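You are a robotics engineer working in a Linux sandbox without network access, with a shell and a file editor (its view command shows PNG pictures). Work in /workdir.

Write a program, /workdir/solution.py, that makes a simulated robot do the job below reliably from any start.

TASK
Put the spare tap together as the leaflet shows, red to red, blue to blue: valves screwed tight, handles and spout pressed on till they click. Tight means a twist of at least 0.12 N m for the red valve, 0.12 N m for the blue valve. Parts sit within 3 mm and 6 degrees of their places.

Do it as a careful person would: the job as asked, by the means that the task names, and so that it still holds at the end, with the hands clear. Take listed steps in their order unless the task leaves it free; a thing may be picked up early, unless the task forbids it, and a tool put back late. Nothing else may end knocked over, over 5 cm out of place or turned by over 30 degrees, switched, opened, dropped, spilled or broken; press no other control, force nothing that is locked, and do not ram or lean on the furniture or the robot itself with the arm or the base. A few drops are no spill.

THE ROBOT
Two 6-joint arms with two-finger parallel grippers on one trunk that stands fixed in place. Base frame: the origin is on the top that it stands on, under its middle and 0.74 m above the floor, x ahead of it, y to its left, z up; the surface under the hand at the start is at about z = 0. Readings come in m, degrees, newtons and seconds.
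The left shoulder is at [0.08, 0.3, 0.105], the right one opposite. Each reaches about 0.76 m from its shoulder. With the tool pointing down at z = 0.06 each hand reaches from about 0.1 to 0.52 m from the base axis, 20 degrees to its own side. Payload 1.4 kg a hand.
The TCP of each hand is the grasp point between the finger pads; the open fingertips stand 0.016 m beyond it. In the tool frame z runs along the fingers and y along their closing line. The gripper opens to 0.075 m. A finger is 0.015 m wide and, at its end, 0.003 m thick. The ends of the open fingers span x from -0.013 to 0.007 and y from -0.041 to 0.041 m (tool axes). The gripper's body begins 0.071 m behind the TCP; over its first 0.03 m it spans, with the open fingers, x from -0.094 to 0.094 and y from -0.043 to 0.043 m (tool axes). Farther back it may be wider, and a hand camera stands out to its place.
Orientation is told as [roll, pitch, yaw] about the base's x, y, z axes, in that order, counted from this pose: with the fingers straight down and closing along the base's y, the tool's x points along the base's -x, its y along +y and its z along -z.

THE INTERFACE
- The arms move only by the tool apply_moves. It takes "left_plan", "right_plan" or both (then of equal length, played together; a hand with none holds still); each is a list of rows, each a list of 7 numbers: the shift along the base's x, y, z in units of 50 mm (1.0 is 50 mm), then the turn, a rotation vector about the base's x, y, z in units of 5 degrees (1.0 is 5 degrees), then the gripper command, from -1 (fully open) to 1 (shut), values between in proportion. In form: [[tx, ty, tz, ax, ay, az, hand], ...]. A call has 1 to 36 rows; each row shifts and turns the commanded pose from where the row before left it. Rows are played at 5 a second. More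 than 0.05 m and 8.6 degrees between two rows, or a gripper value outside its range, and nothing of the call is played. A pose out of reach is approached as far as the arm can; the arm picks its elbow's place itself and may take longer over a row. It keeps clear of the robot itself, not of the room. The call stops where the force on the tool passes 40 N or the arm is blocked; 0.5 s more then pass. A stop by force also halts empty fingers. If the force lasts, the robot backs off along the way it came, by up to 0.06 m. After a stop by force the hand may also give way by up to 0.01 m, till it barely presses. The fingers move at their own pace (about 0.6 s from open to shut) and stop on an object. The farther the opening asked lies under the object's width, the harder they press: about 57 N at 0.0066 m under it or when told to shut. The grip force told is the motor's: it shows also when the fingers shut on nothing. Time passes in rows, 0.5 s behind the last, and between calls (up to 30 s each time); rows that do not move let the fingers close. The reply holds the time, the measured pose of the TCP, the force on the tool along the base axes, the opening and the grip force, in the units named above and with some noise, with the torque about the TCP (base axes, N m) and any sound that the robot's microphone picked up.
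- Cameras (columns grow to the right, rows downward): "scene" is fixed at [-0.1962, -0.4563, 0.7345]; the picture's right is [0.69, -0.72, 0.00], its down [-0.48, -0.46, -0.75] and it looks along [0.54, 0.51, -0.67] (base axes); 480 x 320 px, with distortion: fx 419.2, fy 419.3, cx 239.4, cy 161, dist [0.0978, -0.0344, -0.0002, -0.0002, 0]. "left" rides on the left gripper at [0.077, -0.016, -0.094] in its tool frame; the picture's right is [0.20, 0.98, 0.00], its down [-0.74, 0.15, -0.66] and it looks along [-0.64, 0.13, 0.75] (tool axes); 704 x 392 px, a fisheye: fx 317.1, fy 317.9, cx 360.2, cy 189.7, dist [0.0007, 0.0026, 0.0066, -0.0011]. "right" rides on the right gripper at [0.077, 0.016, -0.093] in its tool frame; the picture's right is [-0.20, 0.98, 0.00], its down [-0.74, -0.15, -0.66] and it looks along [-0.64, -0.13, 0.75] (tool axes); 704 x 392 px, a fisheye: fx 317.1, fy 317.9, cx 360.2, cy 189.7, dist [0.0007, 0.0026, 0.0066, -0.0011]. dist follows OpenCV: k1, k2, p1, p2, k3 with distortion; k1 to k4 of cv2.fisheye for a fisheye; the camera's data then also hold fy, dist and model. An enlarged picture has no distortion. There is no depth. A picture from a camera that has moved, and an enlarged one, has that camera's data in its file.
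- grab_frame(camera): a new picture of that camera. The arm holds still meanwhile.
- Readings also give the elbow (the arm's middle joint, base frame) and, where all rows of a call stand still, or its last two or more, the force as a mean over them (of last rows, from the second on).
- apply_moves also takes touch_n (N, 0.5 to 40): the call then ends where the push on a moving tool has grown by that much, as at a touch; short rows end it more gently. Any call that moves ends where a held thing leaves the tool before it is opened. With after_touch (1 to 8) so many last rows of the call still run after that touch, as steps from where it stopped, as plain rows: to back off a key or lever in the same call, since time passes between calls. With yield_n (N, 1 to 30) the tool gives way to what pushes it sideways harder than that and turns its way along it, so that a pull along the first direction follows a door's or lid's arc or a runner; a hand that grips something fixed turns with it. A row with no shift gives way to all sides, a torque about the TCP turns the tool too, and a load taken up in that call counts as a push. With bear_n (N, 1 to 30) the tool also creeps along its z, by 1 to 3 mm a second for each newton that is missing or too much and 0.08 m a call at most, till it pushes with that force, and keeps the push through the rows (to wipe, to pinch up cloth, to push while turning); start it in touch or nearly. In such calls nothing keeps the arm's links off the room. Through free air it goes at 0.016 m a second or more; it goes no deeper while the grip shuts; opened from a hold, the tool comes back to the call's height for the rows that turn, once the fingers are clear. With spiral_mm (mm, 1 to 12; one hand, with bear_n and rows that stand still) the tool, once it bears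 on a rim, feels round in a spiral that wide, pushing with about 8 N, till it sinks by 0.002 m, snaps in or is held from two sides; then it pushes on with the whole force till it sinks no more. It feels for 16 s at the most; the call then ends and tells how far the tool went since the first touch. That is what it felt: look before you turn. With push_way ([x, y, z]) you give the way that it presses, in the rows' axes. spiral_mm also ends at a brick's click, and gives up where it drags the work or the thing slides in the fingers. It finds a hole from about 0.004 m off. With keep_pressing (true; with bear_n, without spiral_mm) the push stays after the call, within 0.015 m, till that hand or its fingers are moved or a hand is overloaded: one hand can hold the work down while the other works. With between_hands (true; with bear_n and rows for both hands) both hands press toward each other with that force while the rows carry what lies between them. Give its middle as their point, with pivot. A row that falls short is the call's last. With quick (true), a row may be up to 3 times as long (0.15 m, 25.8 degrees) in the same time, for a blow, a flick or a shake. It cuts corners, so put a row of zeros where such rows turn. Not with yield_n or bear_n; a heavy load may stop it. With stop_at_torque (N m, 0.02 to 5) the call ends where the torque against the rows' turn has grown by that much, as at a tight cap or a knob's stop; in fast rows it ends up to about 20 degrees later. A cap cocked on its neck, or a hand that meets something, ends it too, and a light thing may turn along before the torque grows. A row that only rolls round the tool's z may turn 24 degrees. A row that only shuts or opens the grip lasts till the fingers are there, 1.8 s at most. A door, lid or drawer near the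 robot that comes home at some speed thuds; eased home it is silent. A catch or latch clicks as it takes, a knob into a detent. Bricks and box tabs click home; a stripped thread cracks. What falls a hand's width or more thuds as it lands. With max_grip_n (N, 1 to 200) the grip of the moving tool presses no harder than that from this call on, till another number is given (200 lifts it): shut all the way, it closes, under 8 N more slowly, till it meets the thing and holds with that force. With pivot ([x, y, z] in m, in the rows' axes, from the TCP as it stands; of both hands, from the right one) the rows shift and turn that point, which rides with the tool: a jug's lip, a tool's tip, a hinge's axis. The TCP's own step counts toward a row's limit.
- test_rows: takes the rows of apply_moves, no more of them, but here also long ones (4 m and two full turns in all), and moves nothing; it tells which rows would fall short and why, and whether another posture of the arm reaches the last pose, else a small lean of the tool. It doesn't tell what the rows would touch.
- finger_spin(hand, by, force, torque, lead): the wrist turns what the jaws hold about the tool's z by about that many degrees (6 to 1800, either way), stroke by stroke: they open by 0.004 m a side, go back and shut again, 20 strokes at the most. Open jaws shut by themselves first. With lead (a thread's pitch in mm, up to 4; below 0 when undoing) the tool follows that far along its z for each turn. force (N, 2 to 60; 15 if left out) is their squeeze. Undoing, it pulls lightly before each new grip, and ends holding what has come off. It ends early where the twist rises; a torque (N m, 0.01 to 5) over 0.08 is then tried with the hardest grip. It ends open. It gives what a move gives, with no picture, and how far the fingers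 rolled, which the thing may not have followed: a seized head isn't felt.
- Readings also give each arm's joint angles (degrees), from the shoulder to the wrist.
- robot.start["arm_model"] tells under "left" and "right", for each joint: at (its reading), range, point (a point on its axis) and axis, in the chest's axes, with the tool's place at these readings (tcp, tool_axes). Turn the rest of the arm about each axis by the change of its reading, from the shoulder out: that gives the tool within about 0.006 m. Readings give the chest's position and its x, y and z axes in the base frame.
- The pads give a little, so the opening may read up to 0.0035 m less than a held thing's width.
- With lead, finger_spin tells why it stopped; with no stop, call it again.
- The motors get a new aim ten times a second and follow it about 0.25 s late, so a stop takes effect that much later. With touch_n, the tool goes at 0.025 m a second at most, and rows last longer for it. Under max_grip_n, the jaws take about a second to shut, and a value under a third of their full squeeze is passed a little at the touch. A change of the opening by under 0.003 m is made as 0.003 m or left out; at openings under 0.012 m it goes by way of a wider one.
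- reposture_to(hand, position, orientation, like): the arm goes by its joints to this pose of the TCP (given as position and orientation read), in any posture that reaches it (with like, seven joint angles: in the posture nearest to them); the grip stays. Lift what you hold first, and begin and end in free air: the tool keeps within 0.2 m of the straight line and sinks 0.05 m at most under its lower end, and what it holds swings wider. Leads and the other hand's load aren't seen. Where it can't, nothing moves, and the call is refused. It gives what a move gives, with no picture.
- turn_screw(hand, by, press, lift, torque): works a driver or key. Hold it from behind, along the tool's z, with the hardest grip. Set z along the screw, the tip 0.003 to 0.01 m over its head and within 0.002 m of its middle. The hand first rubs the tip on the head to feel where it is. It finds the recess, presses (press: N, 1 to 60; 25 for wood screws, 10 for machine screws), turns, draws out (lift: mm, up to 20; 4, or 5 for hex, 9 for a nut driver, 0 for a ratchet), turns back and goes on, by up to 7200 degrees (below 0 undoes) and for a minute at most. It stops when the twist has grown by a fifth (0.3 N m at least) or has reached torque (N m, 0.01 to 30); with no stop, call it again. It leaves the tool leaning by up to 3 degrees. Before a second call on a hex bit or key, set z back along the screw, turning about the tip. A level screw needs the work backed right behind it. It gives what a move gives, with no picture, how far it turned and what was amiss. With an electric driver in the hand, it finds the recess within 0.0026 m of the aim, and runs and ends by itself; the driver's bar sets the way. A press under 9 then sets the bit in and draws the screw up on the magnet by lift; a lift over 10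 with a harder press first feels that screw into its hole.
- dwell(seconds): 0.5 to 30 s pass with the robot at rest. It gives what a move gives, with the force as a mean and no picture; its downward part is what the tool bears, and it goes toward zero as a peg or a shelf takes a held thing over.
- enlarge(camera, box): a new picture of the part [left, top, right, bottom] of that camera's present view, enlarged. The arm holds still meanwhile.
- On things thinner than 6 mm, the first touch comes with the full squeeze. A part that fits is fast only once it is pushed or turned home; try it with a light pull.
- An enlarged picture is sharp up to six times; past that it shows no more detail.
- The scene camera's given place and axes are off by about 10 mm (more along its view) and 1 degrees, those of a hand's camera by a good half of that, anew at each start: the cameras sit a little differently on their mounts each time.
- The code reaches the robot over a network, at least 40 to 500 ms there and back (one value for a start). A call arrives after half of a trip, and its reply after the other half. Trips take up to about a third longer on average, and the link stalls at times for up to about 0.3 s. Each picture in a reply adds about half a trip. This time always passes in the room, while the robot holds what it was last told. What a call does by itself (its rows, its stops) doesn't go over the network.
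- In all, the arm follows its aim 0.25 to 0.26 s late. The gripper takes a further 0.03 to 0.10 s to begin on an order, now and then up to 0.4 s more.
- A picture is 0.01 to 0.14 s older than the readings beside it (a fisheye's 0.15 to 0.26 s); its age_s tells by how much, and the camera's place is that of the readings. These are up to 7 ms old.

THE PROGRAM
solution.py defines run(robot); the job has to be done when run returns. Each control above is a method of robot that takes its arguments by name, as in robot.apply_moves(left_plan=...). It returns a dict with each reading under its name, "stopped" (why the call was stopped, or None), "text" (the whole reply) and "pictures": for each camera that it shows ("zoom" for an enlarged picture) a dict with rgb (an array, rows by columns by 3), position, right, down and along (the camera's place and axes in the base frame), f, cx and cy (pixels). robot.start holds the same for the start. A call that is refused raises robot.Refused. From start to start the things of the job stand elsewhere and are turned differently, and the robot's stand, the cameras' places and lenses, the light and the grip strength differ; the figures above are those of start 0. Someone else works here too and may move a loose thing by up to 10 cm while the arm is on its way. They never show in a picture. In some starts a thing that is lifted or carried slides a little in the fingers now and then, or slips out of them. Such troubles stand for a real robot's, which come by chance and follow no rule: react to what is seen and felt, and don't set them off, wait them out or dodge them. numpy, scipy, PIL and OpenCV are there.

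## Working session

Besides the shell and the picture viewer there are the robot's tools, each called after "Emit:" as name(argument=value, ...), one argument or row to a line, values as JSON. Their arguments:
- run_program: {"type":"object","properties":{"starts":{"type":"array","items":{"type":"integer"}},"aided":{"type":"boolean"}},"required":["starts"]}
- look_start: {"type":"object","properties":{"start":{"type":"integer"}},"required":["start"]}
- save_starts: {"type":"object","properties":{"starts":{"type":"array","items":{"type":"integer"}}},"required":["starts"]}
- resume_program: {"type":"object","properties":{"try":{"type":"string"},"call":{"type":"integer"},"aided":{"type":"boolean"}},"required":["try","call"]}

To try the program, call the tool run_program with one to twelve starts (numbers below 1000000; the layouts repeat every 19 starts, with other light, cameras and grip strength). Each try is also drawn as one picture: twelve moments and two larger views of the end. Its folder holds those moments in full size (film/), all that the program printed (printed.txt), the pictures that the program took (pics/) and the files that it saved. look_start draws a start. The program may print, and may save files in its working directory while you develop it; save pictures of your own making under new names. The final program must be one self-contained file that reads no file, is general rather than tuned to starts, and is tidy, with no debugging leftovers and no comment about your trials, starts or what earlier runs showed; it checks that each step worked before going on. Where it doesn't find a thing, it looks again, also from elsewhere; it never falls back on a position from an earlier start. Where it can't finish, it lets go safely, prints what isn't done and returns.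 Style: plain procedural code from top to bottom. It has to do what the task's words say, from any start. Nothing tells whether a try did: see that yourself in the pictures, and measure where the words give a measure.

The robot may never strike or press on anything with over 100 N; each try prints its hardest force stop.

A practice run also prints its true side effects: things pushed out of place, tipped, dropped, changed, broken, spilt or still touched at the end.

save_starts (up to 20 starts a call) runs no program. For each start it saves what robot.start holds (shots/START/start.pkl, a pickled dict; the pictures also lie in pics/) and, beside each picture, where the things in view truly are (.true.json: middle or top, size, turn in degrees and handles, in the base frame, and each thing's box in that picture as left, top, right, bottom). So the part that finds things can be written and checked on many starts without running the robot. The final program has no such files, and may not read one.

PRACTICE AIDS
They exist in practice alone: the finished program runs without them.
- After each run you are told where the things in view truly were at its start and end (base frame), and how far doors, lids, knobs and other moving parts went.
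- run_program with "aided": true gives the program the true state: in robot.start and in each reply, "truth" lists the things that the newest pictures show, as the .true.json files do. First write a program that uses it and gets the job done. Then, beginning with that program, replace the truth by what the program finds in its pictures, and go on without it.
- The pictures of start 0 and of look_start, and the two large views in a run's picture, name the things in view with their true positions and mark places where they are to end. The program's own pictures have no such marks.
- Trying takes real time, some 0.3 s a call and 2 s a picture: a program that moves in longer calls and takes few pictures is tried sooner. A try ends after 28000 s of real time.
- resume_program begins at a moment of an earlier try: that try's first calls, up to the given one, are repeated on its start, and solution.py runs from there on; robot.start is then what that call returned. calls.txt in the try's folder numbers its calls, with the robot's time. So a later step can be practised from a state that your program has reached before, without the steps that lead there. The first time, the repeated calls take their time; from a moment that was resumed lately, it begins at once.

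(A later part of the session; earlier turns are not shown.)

```bash
cd /workdir; cat src/h_act.py; sed -n 1,330p src/i_steps.py
```

```text
# ---------------------------------------------------------------- moving

def read_pose(reply, hand):
    R = Rotation.from_euler("xyz", reply[hand + "_orientation"], degrees=True).as_matrix()
    return frame(reply[hand + "_position"], R @ DOWN)


def new_job(robot):
    job = {"robot": robot, "arms": {}, "things": {}, "parts": {}, "at_work": None,
           "on_tap": set(), "clicked": set(), "fallen": set(), "doubts": []}
    for hand in HANDS:
        tool = read_pose(robot.start, hand)
        job["arms"][hand] = {"hand": hand, "errors": USUAL_ERRORS, "sightings": [], "q": inverse(hand, tool), "slack": np.zeros(6),
                             "mount": inv(tool) @ camera_of(robot.start["pictures"][hand])["T"], "opening": OPEN, "load": None,
                             "failed": []}
    note_readings(job, robot.start)
    return job


def note_readings(job, reply):
    for hand, arm in job["arms"].items():
        q = inverse(hand, read_pose(reply, hand))
        arm["slack"] = np.clip(arm["slack"] + (q - arm["q"]) / max(arm["errors"][10], 0.1 * DEG), -1, 1)
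        arm.update(q=q, gap=reply[hand + "_finger_gap"], force=np.array(reply[hand + "_wrist_force"]))


def note_sounds(job, reply):
    """Keeps track of whether the part at work has clicked home, or has come out again."""
    for sound in re.findall(r"\b(snap|click|pop)\b", " ".join(re.findall("heard.*", reply["text"]))):
        (job["clicked"].discard if sound == "pop" else job["clicked"].add)(job["at_work"])


def call(job, control, **arguments):
    try:
        reply = getattr(job["robot"], control)(**arguments)
    except job["robot"].Refused as refusal:
        raise Trouble(f"{control} was refused: {refusal}")
    if "left_position" in reply:
        note_readings(job, reply)
    note_sounds(job, reply)
    return reply


def tool_of(arm):
    return true_tool(arm["hand"], arm["errors"], arm["q"], arm["slack"])


def play(job, paths, pace=1.0, rest=0, **options):
    """Leads the arms through close sequences of postures."""
    plans = {}
    for hand, path in paths.items():
        arm = job["arms"][hand]
        plans[hand] = rows_through(forward(hand, np.vstack([arm["q"], path])), 1 - 2 * arm["opening"] / OPEN, pace)
    count = max(map(len, plans.values())) + rest
    for first in range(0, count, 36):
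        rows = {hand + "_plan": (plan + [[0.0] * 6 + plan[-1][6:]] * (count - len(plan)))[first:first + 36] for hand, plan in plans.items()}
        reply = call(job, "apply_moves", **rows, **options)
        if reply["stopped"]:
            return reply
    for hand, path in paths.items():
        arm = job["arms"][hand]
        for left_to_go in arm["q"] - path:
            arm["slack"] = np.where(np.abs(left_to_go) > 1.5 * DEG, np.sign(left_to_go), arm["slack"])
    return reply


def follow(job, arm, tools, pace, rest=0, **options):
    """Leads a hand through a close sequence of true tool frames, the first being where it is."""
    q = motor_posture(arm, tools)
    slack = np.clip(arm["slack"] + (q[1:] - q[0]) / (0.05 * DEG), -1, 1)
    return play(job, {arm["hand"]: q[1:] + arm["errors"][10] * slack}, pace, rest, **options)


def glide(job, arm, T, pace=0.4, rest=0, **options):
    """Moves a hand straight to where it is truly at T."""
    start = tool_of(arm)
    t = np.linspace(0, 1, int(apart(start, T) / 0.004 + norm(untwist(inv(start) @ T)[3:]) / (2 * DEG)) + 2)[:, None]
    R = rot(t * rvec(T[:3, :3] @ start[:3, :3].T)) @ start[:3, :3]
    return follow(job, arm, frame(start[:3, 3] + t * (T[:3, 3] - start[:3, 3]), R), pace, rest, **options)


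def press(job, arm, force, rows, **options):
    """Lets a hand creep straight down till it pushes with that force."""
    ends = forward(arm["hand"], motor_posture(arm, np.array([tool_of(arm), raised(tool_of(arm), -0.01)])))
    way = [float(v) for v in unit(ends[1, :3, 3] - ends[0, :3, 3])]
    still = [[0.0] * 6 + [1 - 2 * arm["opening"] / OPEN]] * rows
    return call(job, "apply_moves", **{arm["hand"] + "_plan": still}, bear_n=force, push_way=way, **options)


GIVE = np.array([0.25, 0.25, 0.35, 5.5, 5.5, 5.5]) * DEG


def bear_down(job, arm, force):
    """Winds each soft joint up by its share, so that the hand pushes down harder by that force, and no more to the side."""
    levers = (forward(arm["hand"], arm["q"] + 1e-4 * np.eye(6)) - forward(arm["hand"], arm["q"]))[:, 2, 3] / 1e-4
    return play(job, {arm["hand"]: between(arm["q"], arm["q"] - force * levers * GIVE)[1:]}, 0.12, 3)


def settle_at(job, arm, T, within=0.0007):
    """Glides to T, and again while the readings show that the hand has stopped short."""
    for _ in range(4):
        if glide(job, arm, T, rest=2)["stopped"] or apart(tool_of(arm), T) > 0.009:
            raise Trouble(f"the {arm['hand']} hand met something")
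        if apart(tool_of(arm), T) < within:
            break


def shift_load(job, arm, way):
    glide(job, arm, shifted(tool_of(arm), way), 0.3, 2)


def settle_load(job, arm, pose):
    """Brings the held part to a pose; what the sticking wrist leaves undone of a turn is made up for by a shift."""
    settle_at(job, arm, pose @ inv(arm["held"]))
    for _ in range(3):
        miss = (pose - tool_of(arm) @ arm["held"])[:3, 3]
        if norm(miss[:2]) > 0.0007:
            shift_load(job, arm, miss)


def set_opening(job, arm, opening, **options):
    arm["opening"] = min(opening, OPEN)
    return call(job, "apply_moves", **{arm["hand"] + "_plan": [[0.0] * 6 + [1 - 2 * arm["opening"] / OPEN]] * 2}, **options)


def load_balls(arm):
    if arm["load"] is None:
        return hand_balls(arm["hand"], max(arm["gap"], arm["opening"]))
    balls = KINDS[kind_of(arm["load"])]["balls"]
    return hand_balls(arm["hand"], arm["gap"], np.c_[apply(arm["held"], balls[:, :3]), balls[:, 3]])


def travel(job, arm, q):
    """Takes an arm round all known obstacles to a posture, the slower the nearer it is to them."""
    for _ in range(2):
        blocks = obstacles(job, arm["hand"], arm["load"], job["arms"][other_hand(arm["hand"])]["q"])
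        corners = find_path(arm, arm["q"], q, load_balls(arm), blocks)
        path = np.vstack([between(a, b, 2 * DEG)[1:] for a, b in zip(corners[:-1], corners[1:])])
        pace = np.interp(clearance(arm, path, load_balls(arm), blocks), (0.015, 0.06), (0.3, 0.8))
        reply = play(job, {arm["hand"]: path}, pace, 3)
        if reply["stopped"]:
            raise Trouble(f"the {arm['hand']} arm was stopped on its way: {reply['stopped']}")
        if np.abs(arm["q"] - q).max() < 4 * DEG:
            return
        dbg("travel missed", arm["q"] / DEG, q / DEG, [c / DEG for c in corners], reply[arm["hand"] + "_joint angles"])
    raise Trouble(f"the {arm['hand']} arm didn't get where it should")


def make_way(job, hand):
    """Parks the other arm, and gives this one."""
    other = job["arms"][other_hand(hand)]
    if np.abs(other["q"] - mirrored(other["hand"], PARKED)).max() > 6 * DEG:
        travel(job, other, mirrored(other["hand"], PARKED))
    return job["arms"][hand]


# ---------------------------------------------------------------- looking

def look(job, arm):
    reply = call(job, "grab_frame", camera=arm["hand"])
    cam = prepare(camera_of(reply["pictures"][arm["hand"]]))
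    cam.update({key: arm[key] for key in ("hand", "q", "slack", "gap")})
    aim_camera(job, cam)
    if "tap" in job:
        mark_taken(job, cam)
    return cam


def look_closer(job, cam, model, T):
    """An enlarged picture of a shape that is in the hand camera's present view."""
    uv = project(cam, apply(T, outline(model, apply(inv(T), cam["T"][:3, 3]), 0.004)[0]))
    size = min(np.ptp(uv, axis=0).max() + 50, 300)
    corner = np.clip((uv.min(0) + uv.max(0) - size) / 2, 0, np.array(cam["hidden"].shape[::-1]) - size)
    reply = call(job, "enlarge", camera=cam["hand"], box=[int(v) for v in np.r_[corner, corner + size]])
    zoom = camera_of(reply["pictures"]["zoom"])
    zoom = {**zoom, "rgb": cv2.resize(zoom["rgb"], None, fx=0.75, fy=0.75, interpolation=cv2.INTER_AREA),
            "f": zoom["f"] * 0.75, "c": (zoom["c"] + 0.5) * 0.75 - 0.5}
    zoom = prepare(zoom, cam["cast"])
    zoom.update({key: cam[key] for key in ("hand", "q", "slack", "gap")})
    return aim_camera(job, zoom)


def screened(job, cam, without):
    """A picture that knows which things other than one may hide what lies behind them."""
    solids = placed(TAP, job["tap"]) if without != "tap" else []
    for name, model in (("holder", HOLDER[:1]), ("kit", FILTER_BLOCK)):
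        if name in job["things"] and name != without:
            solids += placed(model, job["things"][name])
    for name, T in present_poses(job).items():
        if name != without:
            solids += placed(KINDS[kind_of(name)]["model"], T)
    other = job["arms"][other_hand(cam["hand"])]
    return {**cam, "screen": solids + placed(SHUT_HAND, tool_of(other)) * bool(other["load"])}


def refit(cam, model, T, axes, spread, reach, first=(0, 0, 0)):
    """Fits a shape that is near T; spread (mm, degrees) tells how it may have moved along and about the axes."""
    local = inv(axes) @ T
    model, spread = placed(model, local), np.array(spread) * np.repeat([MM, DEG], 3)
    fitted, quality, H = fit([cam], model, slide(cam, model, shifted(axes, first), reach)[1], spread, prior=axes)
    return fitted @ local, quality, H


def sight_tap(job, cam):
    """The tap's pose in this picture, or None; a good sighting also improves the arm's calibration."""
    view = screened(job, cam, "tap")
    if len(edges_in(view, TAP, job["tap"])[0]) < 110:
        return None
    T, quality, H = refit(view, TAP, job["tap"], job["tap"], (10, 10, 10, 2, 2, 2), 24)
    show(view, TAP, T, quality, job["tap"], job["tap"])
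    if quality < 0.45:
        return None
    note_sighting(job, cam, T, H)
    seen = inv(cam["T"]) @ T
    calibrate(job)
    return aim_camera(job, cam)["T"] @ seen


def viewpoint(arm, point, distance, blocks, unlike=(), tilts=(5, 15, 25, 35, 45)):
    """The best posture in which a hand's camera looks at a point, from another side than those in unlike, and its merit."""
    tilt, heading, roll = (v.ravel() * DEG for v in np.meshgrid(tilts, range(0, 360, 30), range(0, 360, 20)))
    R = about(2, heading) @ about(1, np.pi - tilt) @ about(2, roll)
    tools = frame(point - distance * R[..., 2], R @ about(0, -8 * DEG)) @ inv(arm["mount"])
    q = motor_posture(arm, tools)
    ok = joint_room(q) > 3 * DEG
    if not ok.any():
        return None, -9
    q, way, tilt = q[ok], -R[ok, :, 2], tilt[ok]
    room = clearance(arm, q, hand_balls(arm["hand"], OPEN), blocks)
    sight = room_to(blocks, point + way[:, None] * np.arange(0.06, distance, 0.01)[:, None], 0.0)
    merit = np.minimum(room / 0.03, 1) + np.minimum(sight / 0.03, 1) - tilt - 0.1 * np.abs(q - arm["q"]).max(1) - 9 * (room < 0.015)
    for eye in unlike:
        merit -= 2 * np.maximum(1 - angle_between(way, eye - point) / (35 * DEG), 0)
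    return q[merit.argmax()], merit.max()


# ---------------------------------------------------------------- measuring a part

COLOURED = {"valve": np.vstack([r * about(2, np.arange(0, 360, 20) * DEG)[..., 0] + [0, 0, z]
                                for r, z in ((0.0093, 0.0033), (0.005, 0), (0.0065, 0.0373))]),
            "handle": 0.004 * about(2, np.arange(0, 360, 30) * DEG)[..., 0] + [0, 0, 0.026]}


def has_its_colour(cam, name, T):
    """False where the coloured places of a part are in sight and have another colour, or where wood shows in place of its chrome."""
    kind = kind_of(name)
    covered = model_mask(cam, KINDS[kind]["model"], T, 0) & ~cam["hidden"]
    if kind != "valve" and (is_wood(cam) & covered).sum() > 0.5 * covered.sum():
        return False
    if kind not in COLOURED:
        return True
    X = COLOURED[kind][in_sight(KINDS[kind]["model"], COLOURED[kind], apply(inv(T), cam["T"][:3, 3]))]
    uv = project(cam, apply(T, X))
    uv = uv[shows(cam, uv)]
    return len(uv) < 5 or sample(tint(cam, name.split()[0]), uv).mean() > 0.25


def match(job, cam, name, T, axes, spread, reach, rolls=(0,)):
    """The pose of a part that is near T in a picture, and the share of its edges that were found."""
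    model, view = KINDS[kind_of(name)]["model"], screened(job, cam, name)
    sight = unit(axes[:3, 3] - cam["T"][:3, 3])
    tries = []
    for depths in ((0, -4, 4), (-2, 2, -7, 7)):
        tries += [refit(view, model, T @ flat(0, 0, turn * DEG), axes, spread, reach, sight * depth * MM) for turn in rolls for depth in depths]
        fitted, quality, _ = max(tries, key=lambda found: found[1])
        if quality > 0.5 or quality < 0.2:
            break
    show(view, model, fitted, quality, T, axes)
    return fitted, quality * (name == job["arms"][cam["hand"]]["load"] or has_its_colour(cam, name, fitted))


SURE = 0.33


def measure(job, cam, name, T, axes, spread, reach, sure=SURE):
    """The pose of a part that is near T, from a picture and an enlargement of it, or None if it isn't there."""
    kind = kind_of(name)
    fitted, quality = match(job, cam, name, T, axes, spread, reach, KINDS[kind]["rolls"])
    if quality < sure:
        return None
    zoom = look_closer(job, cam, KINDS[kind]["model"], fitted)
    sight = unit(middle_of(name, fitted) - cam["T"][:3, 3])
    deeper = (middle_of(name, fitted) - middle_of(name, T)) @ sight
    starts = [fitted] + [shifted(fitted, -deeper * sight)] * int(abs(deeper) > 0.005)
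    fitted, quality = max((match(job, zoom, name, start, start @ inv(T) @ axes, np.array(spread) * 0.6, 16) for start in starts),
                          key=lambda found: found[1])
    return spun_as(kind, fitted, T) if quality > sure else None


def spun_as(kind, fitted, T):
    """A fitted pose; that of a round part is spun about its axis as T is."""
    return frame(fitted[:3, 3], swing(T[:3, 2], fitted[:3, 2]) @ T[:3, :3]) if kind in ("valve", "shroud") else fitted


LEEWAY = {"valve": (3, 4, 4, 8, 4, 12), "shroud": (4, 4, 3, 1, 1, 8), "handle": (4, 4, 3, 1, 1, 8), "spout": (4, 4, 3, 1.5, 1.5, 8)}


def measuring_axes(name, T):
    return T @ MIDDLES["valve"] if kind_of(name) == "valve" else frame(middle_of(name, T))


def measure_loose(job, cam, name, T, unsure=1.0):
    """Notes where a part is if it is near T, and tells whether it is."""
    T = measure(job, cam, name, T, measuring_axes(name, T), np.array(LEEWAY[kind_of(name)]) * unsure, 24, 0.4 if name == "spout" else SURE)
    if T is not None:
        sight = middle_of(name, T) - cam["T"][:3, 3]
        too_deep = max(-0.002 - lowest_point("spout", T), 0) if name == "spout" else 0
        job["parts"][name] = shifted(T, too_deep * sight / sight[2])
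    return T is not None


def swung(job, cam, tool, held):
    """A held spout may have swung about the fingers' closing line: gives the pose that agrees best with a picture."""
    pads, tried = frame([0, 0, 0.005]), []
    for angle in (0, -12, 12, -24, 24, -36, 36):
        T = tool @ pads @ frame(R=about(1, angle * DEG)) @ inv(pads) @ held
        tried.append((match(job, cam, "spout", T, T, (4, 4, 4, 3, 3, 3), 20)[1] - 0.04 * (angle != 0), T))
        if tried[-1][0] > 0.46:
            break
    return max(tried, key=lambda pair: pair[0])[1]


def sees_held(job, arm, cam):
    """Notes how a hand holds its load, and tells whether the picture shows that."""
    name = arm["load"]
    if arm["gap"] < 0.003:
        raise Trouble(f"the {name} has slipped from the fingers")
    T = swung(job, cam, cam["tool"], arm["held"]) if name == "spout" else cam["tool"] @ arm["held"]
    y, z = cam["tool"][:3, 1], T[:3, 2]
    x = unit(np.cross(y, z)) if abs(y @ z) < 0.7 else T[:3, 0]
    axes = frame(cam["tool"][:3, 3], np.c_[x, np.cross(z, x), z])
    if kind_of(name) == "handle":
        T = frame(T[:3, 3], axes[:3, :3] @ about(2, -45 * DEG))
    T = measure(job, cam, name, T, axes, (4, 1.5, 4, 2, 8, 12), 24)
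    if T is not None:
        arm["held"] = inv(cam["tool"]) @ T
    return T is not None


def measure_held(job, arm, cam):
    if not sees_held(job, arm, cam):
        raise Unsure(f"the {arm['load']} sits awry in the fingers")


# ---------------------------------------------------------------- keeping track of the parts

SURVEY = ((8, -14, 96, 84, -42, -77), (-5, -14, 90, 72, 45, 105), (22, -30, 100, 80, 35, 110), (-20, -35, 98, 82, 35, 108),
          (-88, -37, 94, 82, 12, 111), PARKED)


def survey(job):
    """Lifts both hands, looks the table over, and finds the tap and everything round it."""
    arms, cams = job["arms"].values(), []
    starts = {arm["hand"]: forward(arm["hand"], arm["q"]) for arm in arms}
    lifted = {hand: np.array([raised(T, 0.02), frame(T[:3, 3] * [1, 1, 0] + [-0.01, 0, 0.27], about(1, -33 * DEG) @ DOWN)])
              for hand, T in starts.items()}
    play(job, {hand: inverse(hand, T) for hand, T in lifted.items()})
    for posture in SURVEY:
        reply = play(job, {arm["hand"]: between(arm["q"], mirrored(arm["hand"], posture), 2 * DEG)[1:] for arm in arms}, rest=1)
        if reply["stopped"]:
            raise Trouble(f"the arms were stopped while looking round: {reply['stopped']}")
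        cams += [look(job, arm) for arm in arms]
    for arm in arms:
        arm["mount"] = camera_mount(arm["hand"], [{**cam, "T": arm["mount"], "hidden": cam["blind"]} for cam in cams if cam["hand"] == arm["hand"]])
    find_tap(job, [aim_camera(job, cam) for cam in cams])
    job["things"]["leaflet"] = find_leaflet(cams)
    for cam in cams:
        mark_taken(job, cam)
    note_holder(job, cams)
    quality, kit = find_board(job, cams, FILTER_BLOCK)
    if quality > 0.5:
        job["things"]["kit"] = flat(*kit[:2, 3], wrap(yaw_of(kit), np.pi))
    for kind in FINDERS:
        for found in agreed(job, cams, kind):
            names = [f"{colour} {kind}" for colour in COLOURS if found["colour"] in (colour, None)]
            names = [name for name in names if name not in job["parts"]]
            if names:
                job["parts"][names[0]] = found["T"]


def look_round(job, postures):
    """Pictures of both hands' cameras from those of some postures high over the table for which there is room."""
    cams = []
    for hand, posture in product(HANDS, postures):
        arm, q = make_way(job, hand), mirrored(hand, posture)
        if clearance(arm, q, hand_balls(hand, OPEN), obstacles(job, hand)) > 0.02:
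            arm["opening"] = OPEN
            travel(job, arm, q)
            cams.append(look(job, arm))
    return cams


def note_holder(job, cams):
    """Finds the holder anew, and the spout in it."""
    before = job["things"].pop("holder", None)
    holder = find_holder(job, cams, before)
    if holder is not None and "spout" not in job["on_tap"]:
        spout, quality = find_spout(cams, holder)
        if quality > 0.58 or "spout" not in job["parts"] or sticks_in(before, job["parts"]["spout"]) and "spout" not in job["fallen"]:
            job["parts"]["spout"] = spout
            holder = min(flipped(holder), key=lambda T: apart(T @ SPOUT_HOLE, spout))
    if holder is not None or before is not None:
        job["things"]["holder"] = before if holder is None else holder


def leads(job, cams, name):
    """Poses at which the pictures suggest that a part may be, the likeliest first."""
    kind = kind_of(name)
    if kind == "spout":
        note_holder(job, cams)
        poses = raised(seat(job["tap"], name), 0.002) @ turns(10)
        views = [screened(job, cam, name) for cam in cams if shows(cam, project(cam, apply(poses[0], SPOUT_LINE[:3]))).all()]
        in_socket, quality = spout_among(views, poses, 8)
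        dbg("in socket?", quality)
        return [in_socket] * int(quality > 0.45) + ([job["parts"][name]] if name in job["parts"] else [])
    others = [T for other, T in job["parts"].items() if other != name and kind_of(other) == kind]
    return [found["T"] for found in agreed(job, cams, kind)
            if found["colour"] in (name.split()[0], None) and all(apart(found["T"], T) > 0.025 for T in others)][:3]


def plainly_in_view(job, cam, name, model, T):
    return apart(cam["T"], T) < 0.35 and len(edges_in(screened(job, cam, name), model, T)[0]) > 0.8 * len(
        edges_in({**cam, "hidden": np.zeros_like(cam["hidden"])}, model, T)[0]) and in_view(cam, model, T) > 0.6


def holder_stays(job, cam, but):
    """False where a picture shows that the holder has moved; from close by, its pose and that of the spout in it are set right."""
    holder, view = job["things"].get("holder"), screened(job, cam, "holder")
    if holder is None or len(edges_in(view, HOLDER, holder)[0]) < 90:
        return True
    T, quality, _ = refit(view, HOLDER, holder, holder, (6, 6, 3, 1, 1, 3), 20)
    show(view, HOLDER, T, quality, holder, holder)
    if quality > 0.5 and apart(cam["T"], holder) < 0.33:
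        job["things"]["holder"] = on_table(T) if stands(T) else T
        if but != "spout" and "spout" in job["parts"] and sticks_in(holder, job["parts"]["spout"]):
            job["parts"]["spout"] = job["things"]["holder"] @ inv(holder) @ job["parts"]["spout"]
    return quality > 0.4


def follows(job, cam, name):
    """Notes where a picture shows a loose part that isn't at work, and tells whether it does."""
    kind = kind_of(name)
    for lead in [job["parts"][name]] if name == "spout" else last_seen_or_leads(job, cam, name):
        fitted, quality = match(job, cam, name, lead, measuring_axes(name, lead), LEEWAY[kind], 16)
        if quality > SURE:
            job["parts"][name] = fitted if name == "spout" else shifted(lead, ((fitted - lead) @ MIDDLES[kind])[:3, 3] * [1, 1, 0])
            return True
    return False


def check_neighbours(job, cam, but):
    """Follows the holder and the other loose parts in a picture, since they may have been moved; looks round if a big one has."""
    in_order = holder_stays(job, cam, but)
    for name, T in list(job["parts"].items()):
        if name != but and name not in job["on_tap"] and plainly_in_view(job, cam, name, KINDS[kind_of(name)]["model"], T):
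            in_order &= follows(job, cam, name) or name != "spout"
    if not in_order and but != "spout":
        note_holder(job, look_round(job, SURVEY))


def last_seen_or_leads(job, cam, name):
    if name in job["parts"]:
        yield job["parts"][name]
    yield from leads(job, [cam], name)


def hover(job, name, point, unlike=()):
    """A picture of a part at a point from close by, taken by the hand that sees it better."""
    distance = 0.28 if name == "spout" else 0.2 - 0.02 * (point[2] > 0.06)
    views = {hand: viewpoint(job["arms"][hand], point, distance, obstacles(job, hand), unlike) for hand in HANDS}
    hand = max(HANDS, key=lambda hand: views[hand][1])
    if views[hand][1] < -4:
        raise Trouble("no camera gets near enough")
    arm = make_way(job, hand)
    arm["opening"] = OPEN
    travel(job, arm, views[hand][0])
    cam = look(job, arm)
    sight_tap(job, cam)
    return cam


def unexplained_edges(job, cam, name):
    """The picture with all known things but one part hidden, except for the boards' tops, and its pixels that lie on an edge."""
    solids = screened(job, cam, name)["screen"]
    boxes = [solid for solid in solids if solid["kind"] == "box"]
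    known = model_mask(cam, boxes, np.eye(4), 6)
    for solid in boxes:
        known &= ~hull_mask(cam, apply(solid["T"], (solid["half"] - [0.005, 0.005, 0]) * list(product((-1, 1), (-1, 1), [1]))))
    known |= cam["hidden"] | cam["taken"] | model_mask(cam, [solid for solid in solids if solid["kind"] != "box"], np.eye(4), 5)
    F = cv2.GaussianBlur(cam["features"], (0, 0), 0.8)
    return {**cam, "hidden": known}, np.hypot(norm(cv2.Sobel(F, -1, 1, 0), axis=2), norm(cv2.Sobel(F, -1, 0, 1), axis=2)) > 0.36


def busy_places(job, cams, name):
    """Points on the table round which the pictures show many edges that no known thing accounts for, the busiest first."""
    cell, radius, busy, seen = 0.002, KINDS[kind_of(name)]["radius"], 0, 0
    for cam in cams:
        view, edges = unexplained_edges(job, cam, name)
        (on_edge, X), (in_picture, _) = (from_above(view, image, 0.014, cell) for image in (edges, np.ones(edges.shape)))
        busy, seen = busy + on_edge, seen + in_picture
    share = cv2.blur(busy / np.maximum(seen, 1), (5, 5))
    share, places = cv2.GaussianBlur(share * (share > 0.4), (0, 0), 0.55 * radius / cell), []
    while share.max() > 0.04:
        places.append(X[np.unravel_index(share.argmax(), share.shape)])
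        share[norm(X - places[-1], axis=-1) < 1.5 * radius] = 0
    blocks = scenery(job, name)
    return [p for p in places if room_to(blocks, p[None] + 0.02 * UP, 0.0) > 0]


def resting_guesses(job, cam, name, point):
    """For each way in which a small part can rest near a point, the poses that agree best with a picture."""
    kind, view = kind_of(name), screened(job, cam, name)
    radius = KINDS[kind]["radius"]
    reach = int(0.8 * radius * cam["f"][0] / norm(point - cam["T"][:3, 3]))
    levels = (0, 0.023) if room_to(fixtures(job), point[None], 0.0) < radius / 2 else (0,)
    for (tilt, spin), level in product(KINDS[kind]["rests"], levels):
        rest, tried = raised(resting(kind, tilt, spin), level), []
        height = middle_of(name, rest)[2]
        for yaw in np.arange(0, 360, 10) * DEG:
            T = flat(*on_level(cam, project(cam, point), height)[:2], yaw) @ rest
            score, slid = slide(view, KINDS[kind]["model"], T, reach)
            tried.append((score, shifted(T, on_level(cam, project(cam, middle_of(name, slid)), height) - middle_of(name, T))))
        yield from (T for _, T in sorted(tried, key=lambda pair: -pair[0])[:3])


def spout_guesses(cams, point):
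    """A fallen spout may lean on things anyhow: breeds poses whose middle line runs along bundles of edges and ends in brass."""
    line = np.vstack([np.linspace([0, 0, -0.018], [0, 0, 0.07], 9), SPOUT_LINE[1:]]) - MIDDLES["spout"][:3, 3]
    ways, spigot = unit(np.gradient(line, axis=0)), np.where(np.arange(len(line)) < 2, 1, -1)
    fields = [cv2.GaussianBlur(np.dstack([edge_field(cam, 1.0), tint(cam, "brass")]), (0, 0), 4) for cam in cams]

    def fitness(poses):
        score = 0
        for cam, field in zip(cams, fields):
            uv, n = with_normals(cam, poses, line, ways)
            xx, xy, brass = np.moveaxis(sample(field, uv), -1, 0)
            agreement = xx * (n[..., 0] ** 2 - n[..., 1] ** 2) + xy * 2 * n[..., 0] * n[..., 1] + brass * spigot
            score += np.where(shows(cam, uv), agreement, 0.15).mean(1)
        return score

    for tilt, spin in KINDS["spout"]["rests"]:
        poses = frame(point, about(2, CHANCE.random(12000) * 2 * np.pi) @ resting("spout", tilt, spin)[:3, :3])
        yield from breed(poses, line, (0.006, 0.04), fitness) @ inv(MIDDLES["spout"])


def trust(job, name, T):
    """A sighting counts the less, the oftener the part couldn't be taken when it seemed to lie like that."""
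    return 0.87 ** sum(other == name and norm(middle_of(name, T) - middle_of(name, pose)) < 0.025 and T[:3, 2] @ pose[:3, 2] > 0.9
                       for other, pose in job["doubts"])


def likeliest(job, cams, zooms, name, guesses):
    """Fits a part to pictures from each of these poses; gives the best fit's quality and pose."""
    kind, found = kind_of(name), []
    views, zooms = ([screened(job, cam, name) for cam in some_cams] for some_cams in (cams, zooms))
    for T in guesses:
        axes, tilt = frame(middle_of(name, T)), (8 if kind == "spout" else 3) * DEG
        model = placed(KINDS[kind]["model"], inv(axes) @ T)
        fitted = fit(views, model, axes, [0.006] * 3 + [tilt, tilt, 8 * DEG], (7, 5, 3.5, 2.5))[0]
        quality = np.mean([fit([zoom], model, fitted, [0.002] * 3 + [DEG] * 3, (7, 5, 3.5, 2.5, 1.5))[1] for zoom in zooms])
        T = spun_as(kind, fitted @ inv(axes) @ T, T)
        found.append((quality * trust(job, name, T) * all(has_its_colour(cam, name, T) for cam in cams), T))
    quality, T = max(found, key=lambda pair: pair[0])
    show(zooms[0], KINDS[kind]["model"], T, quality, T, T)
```

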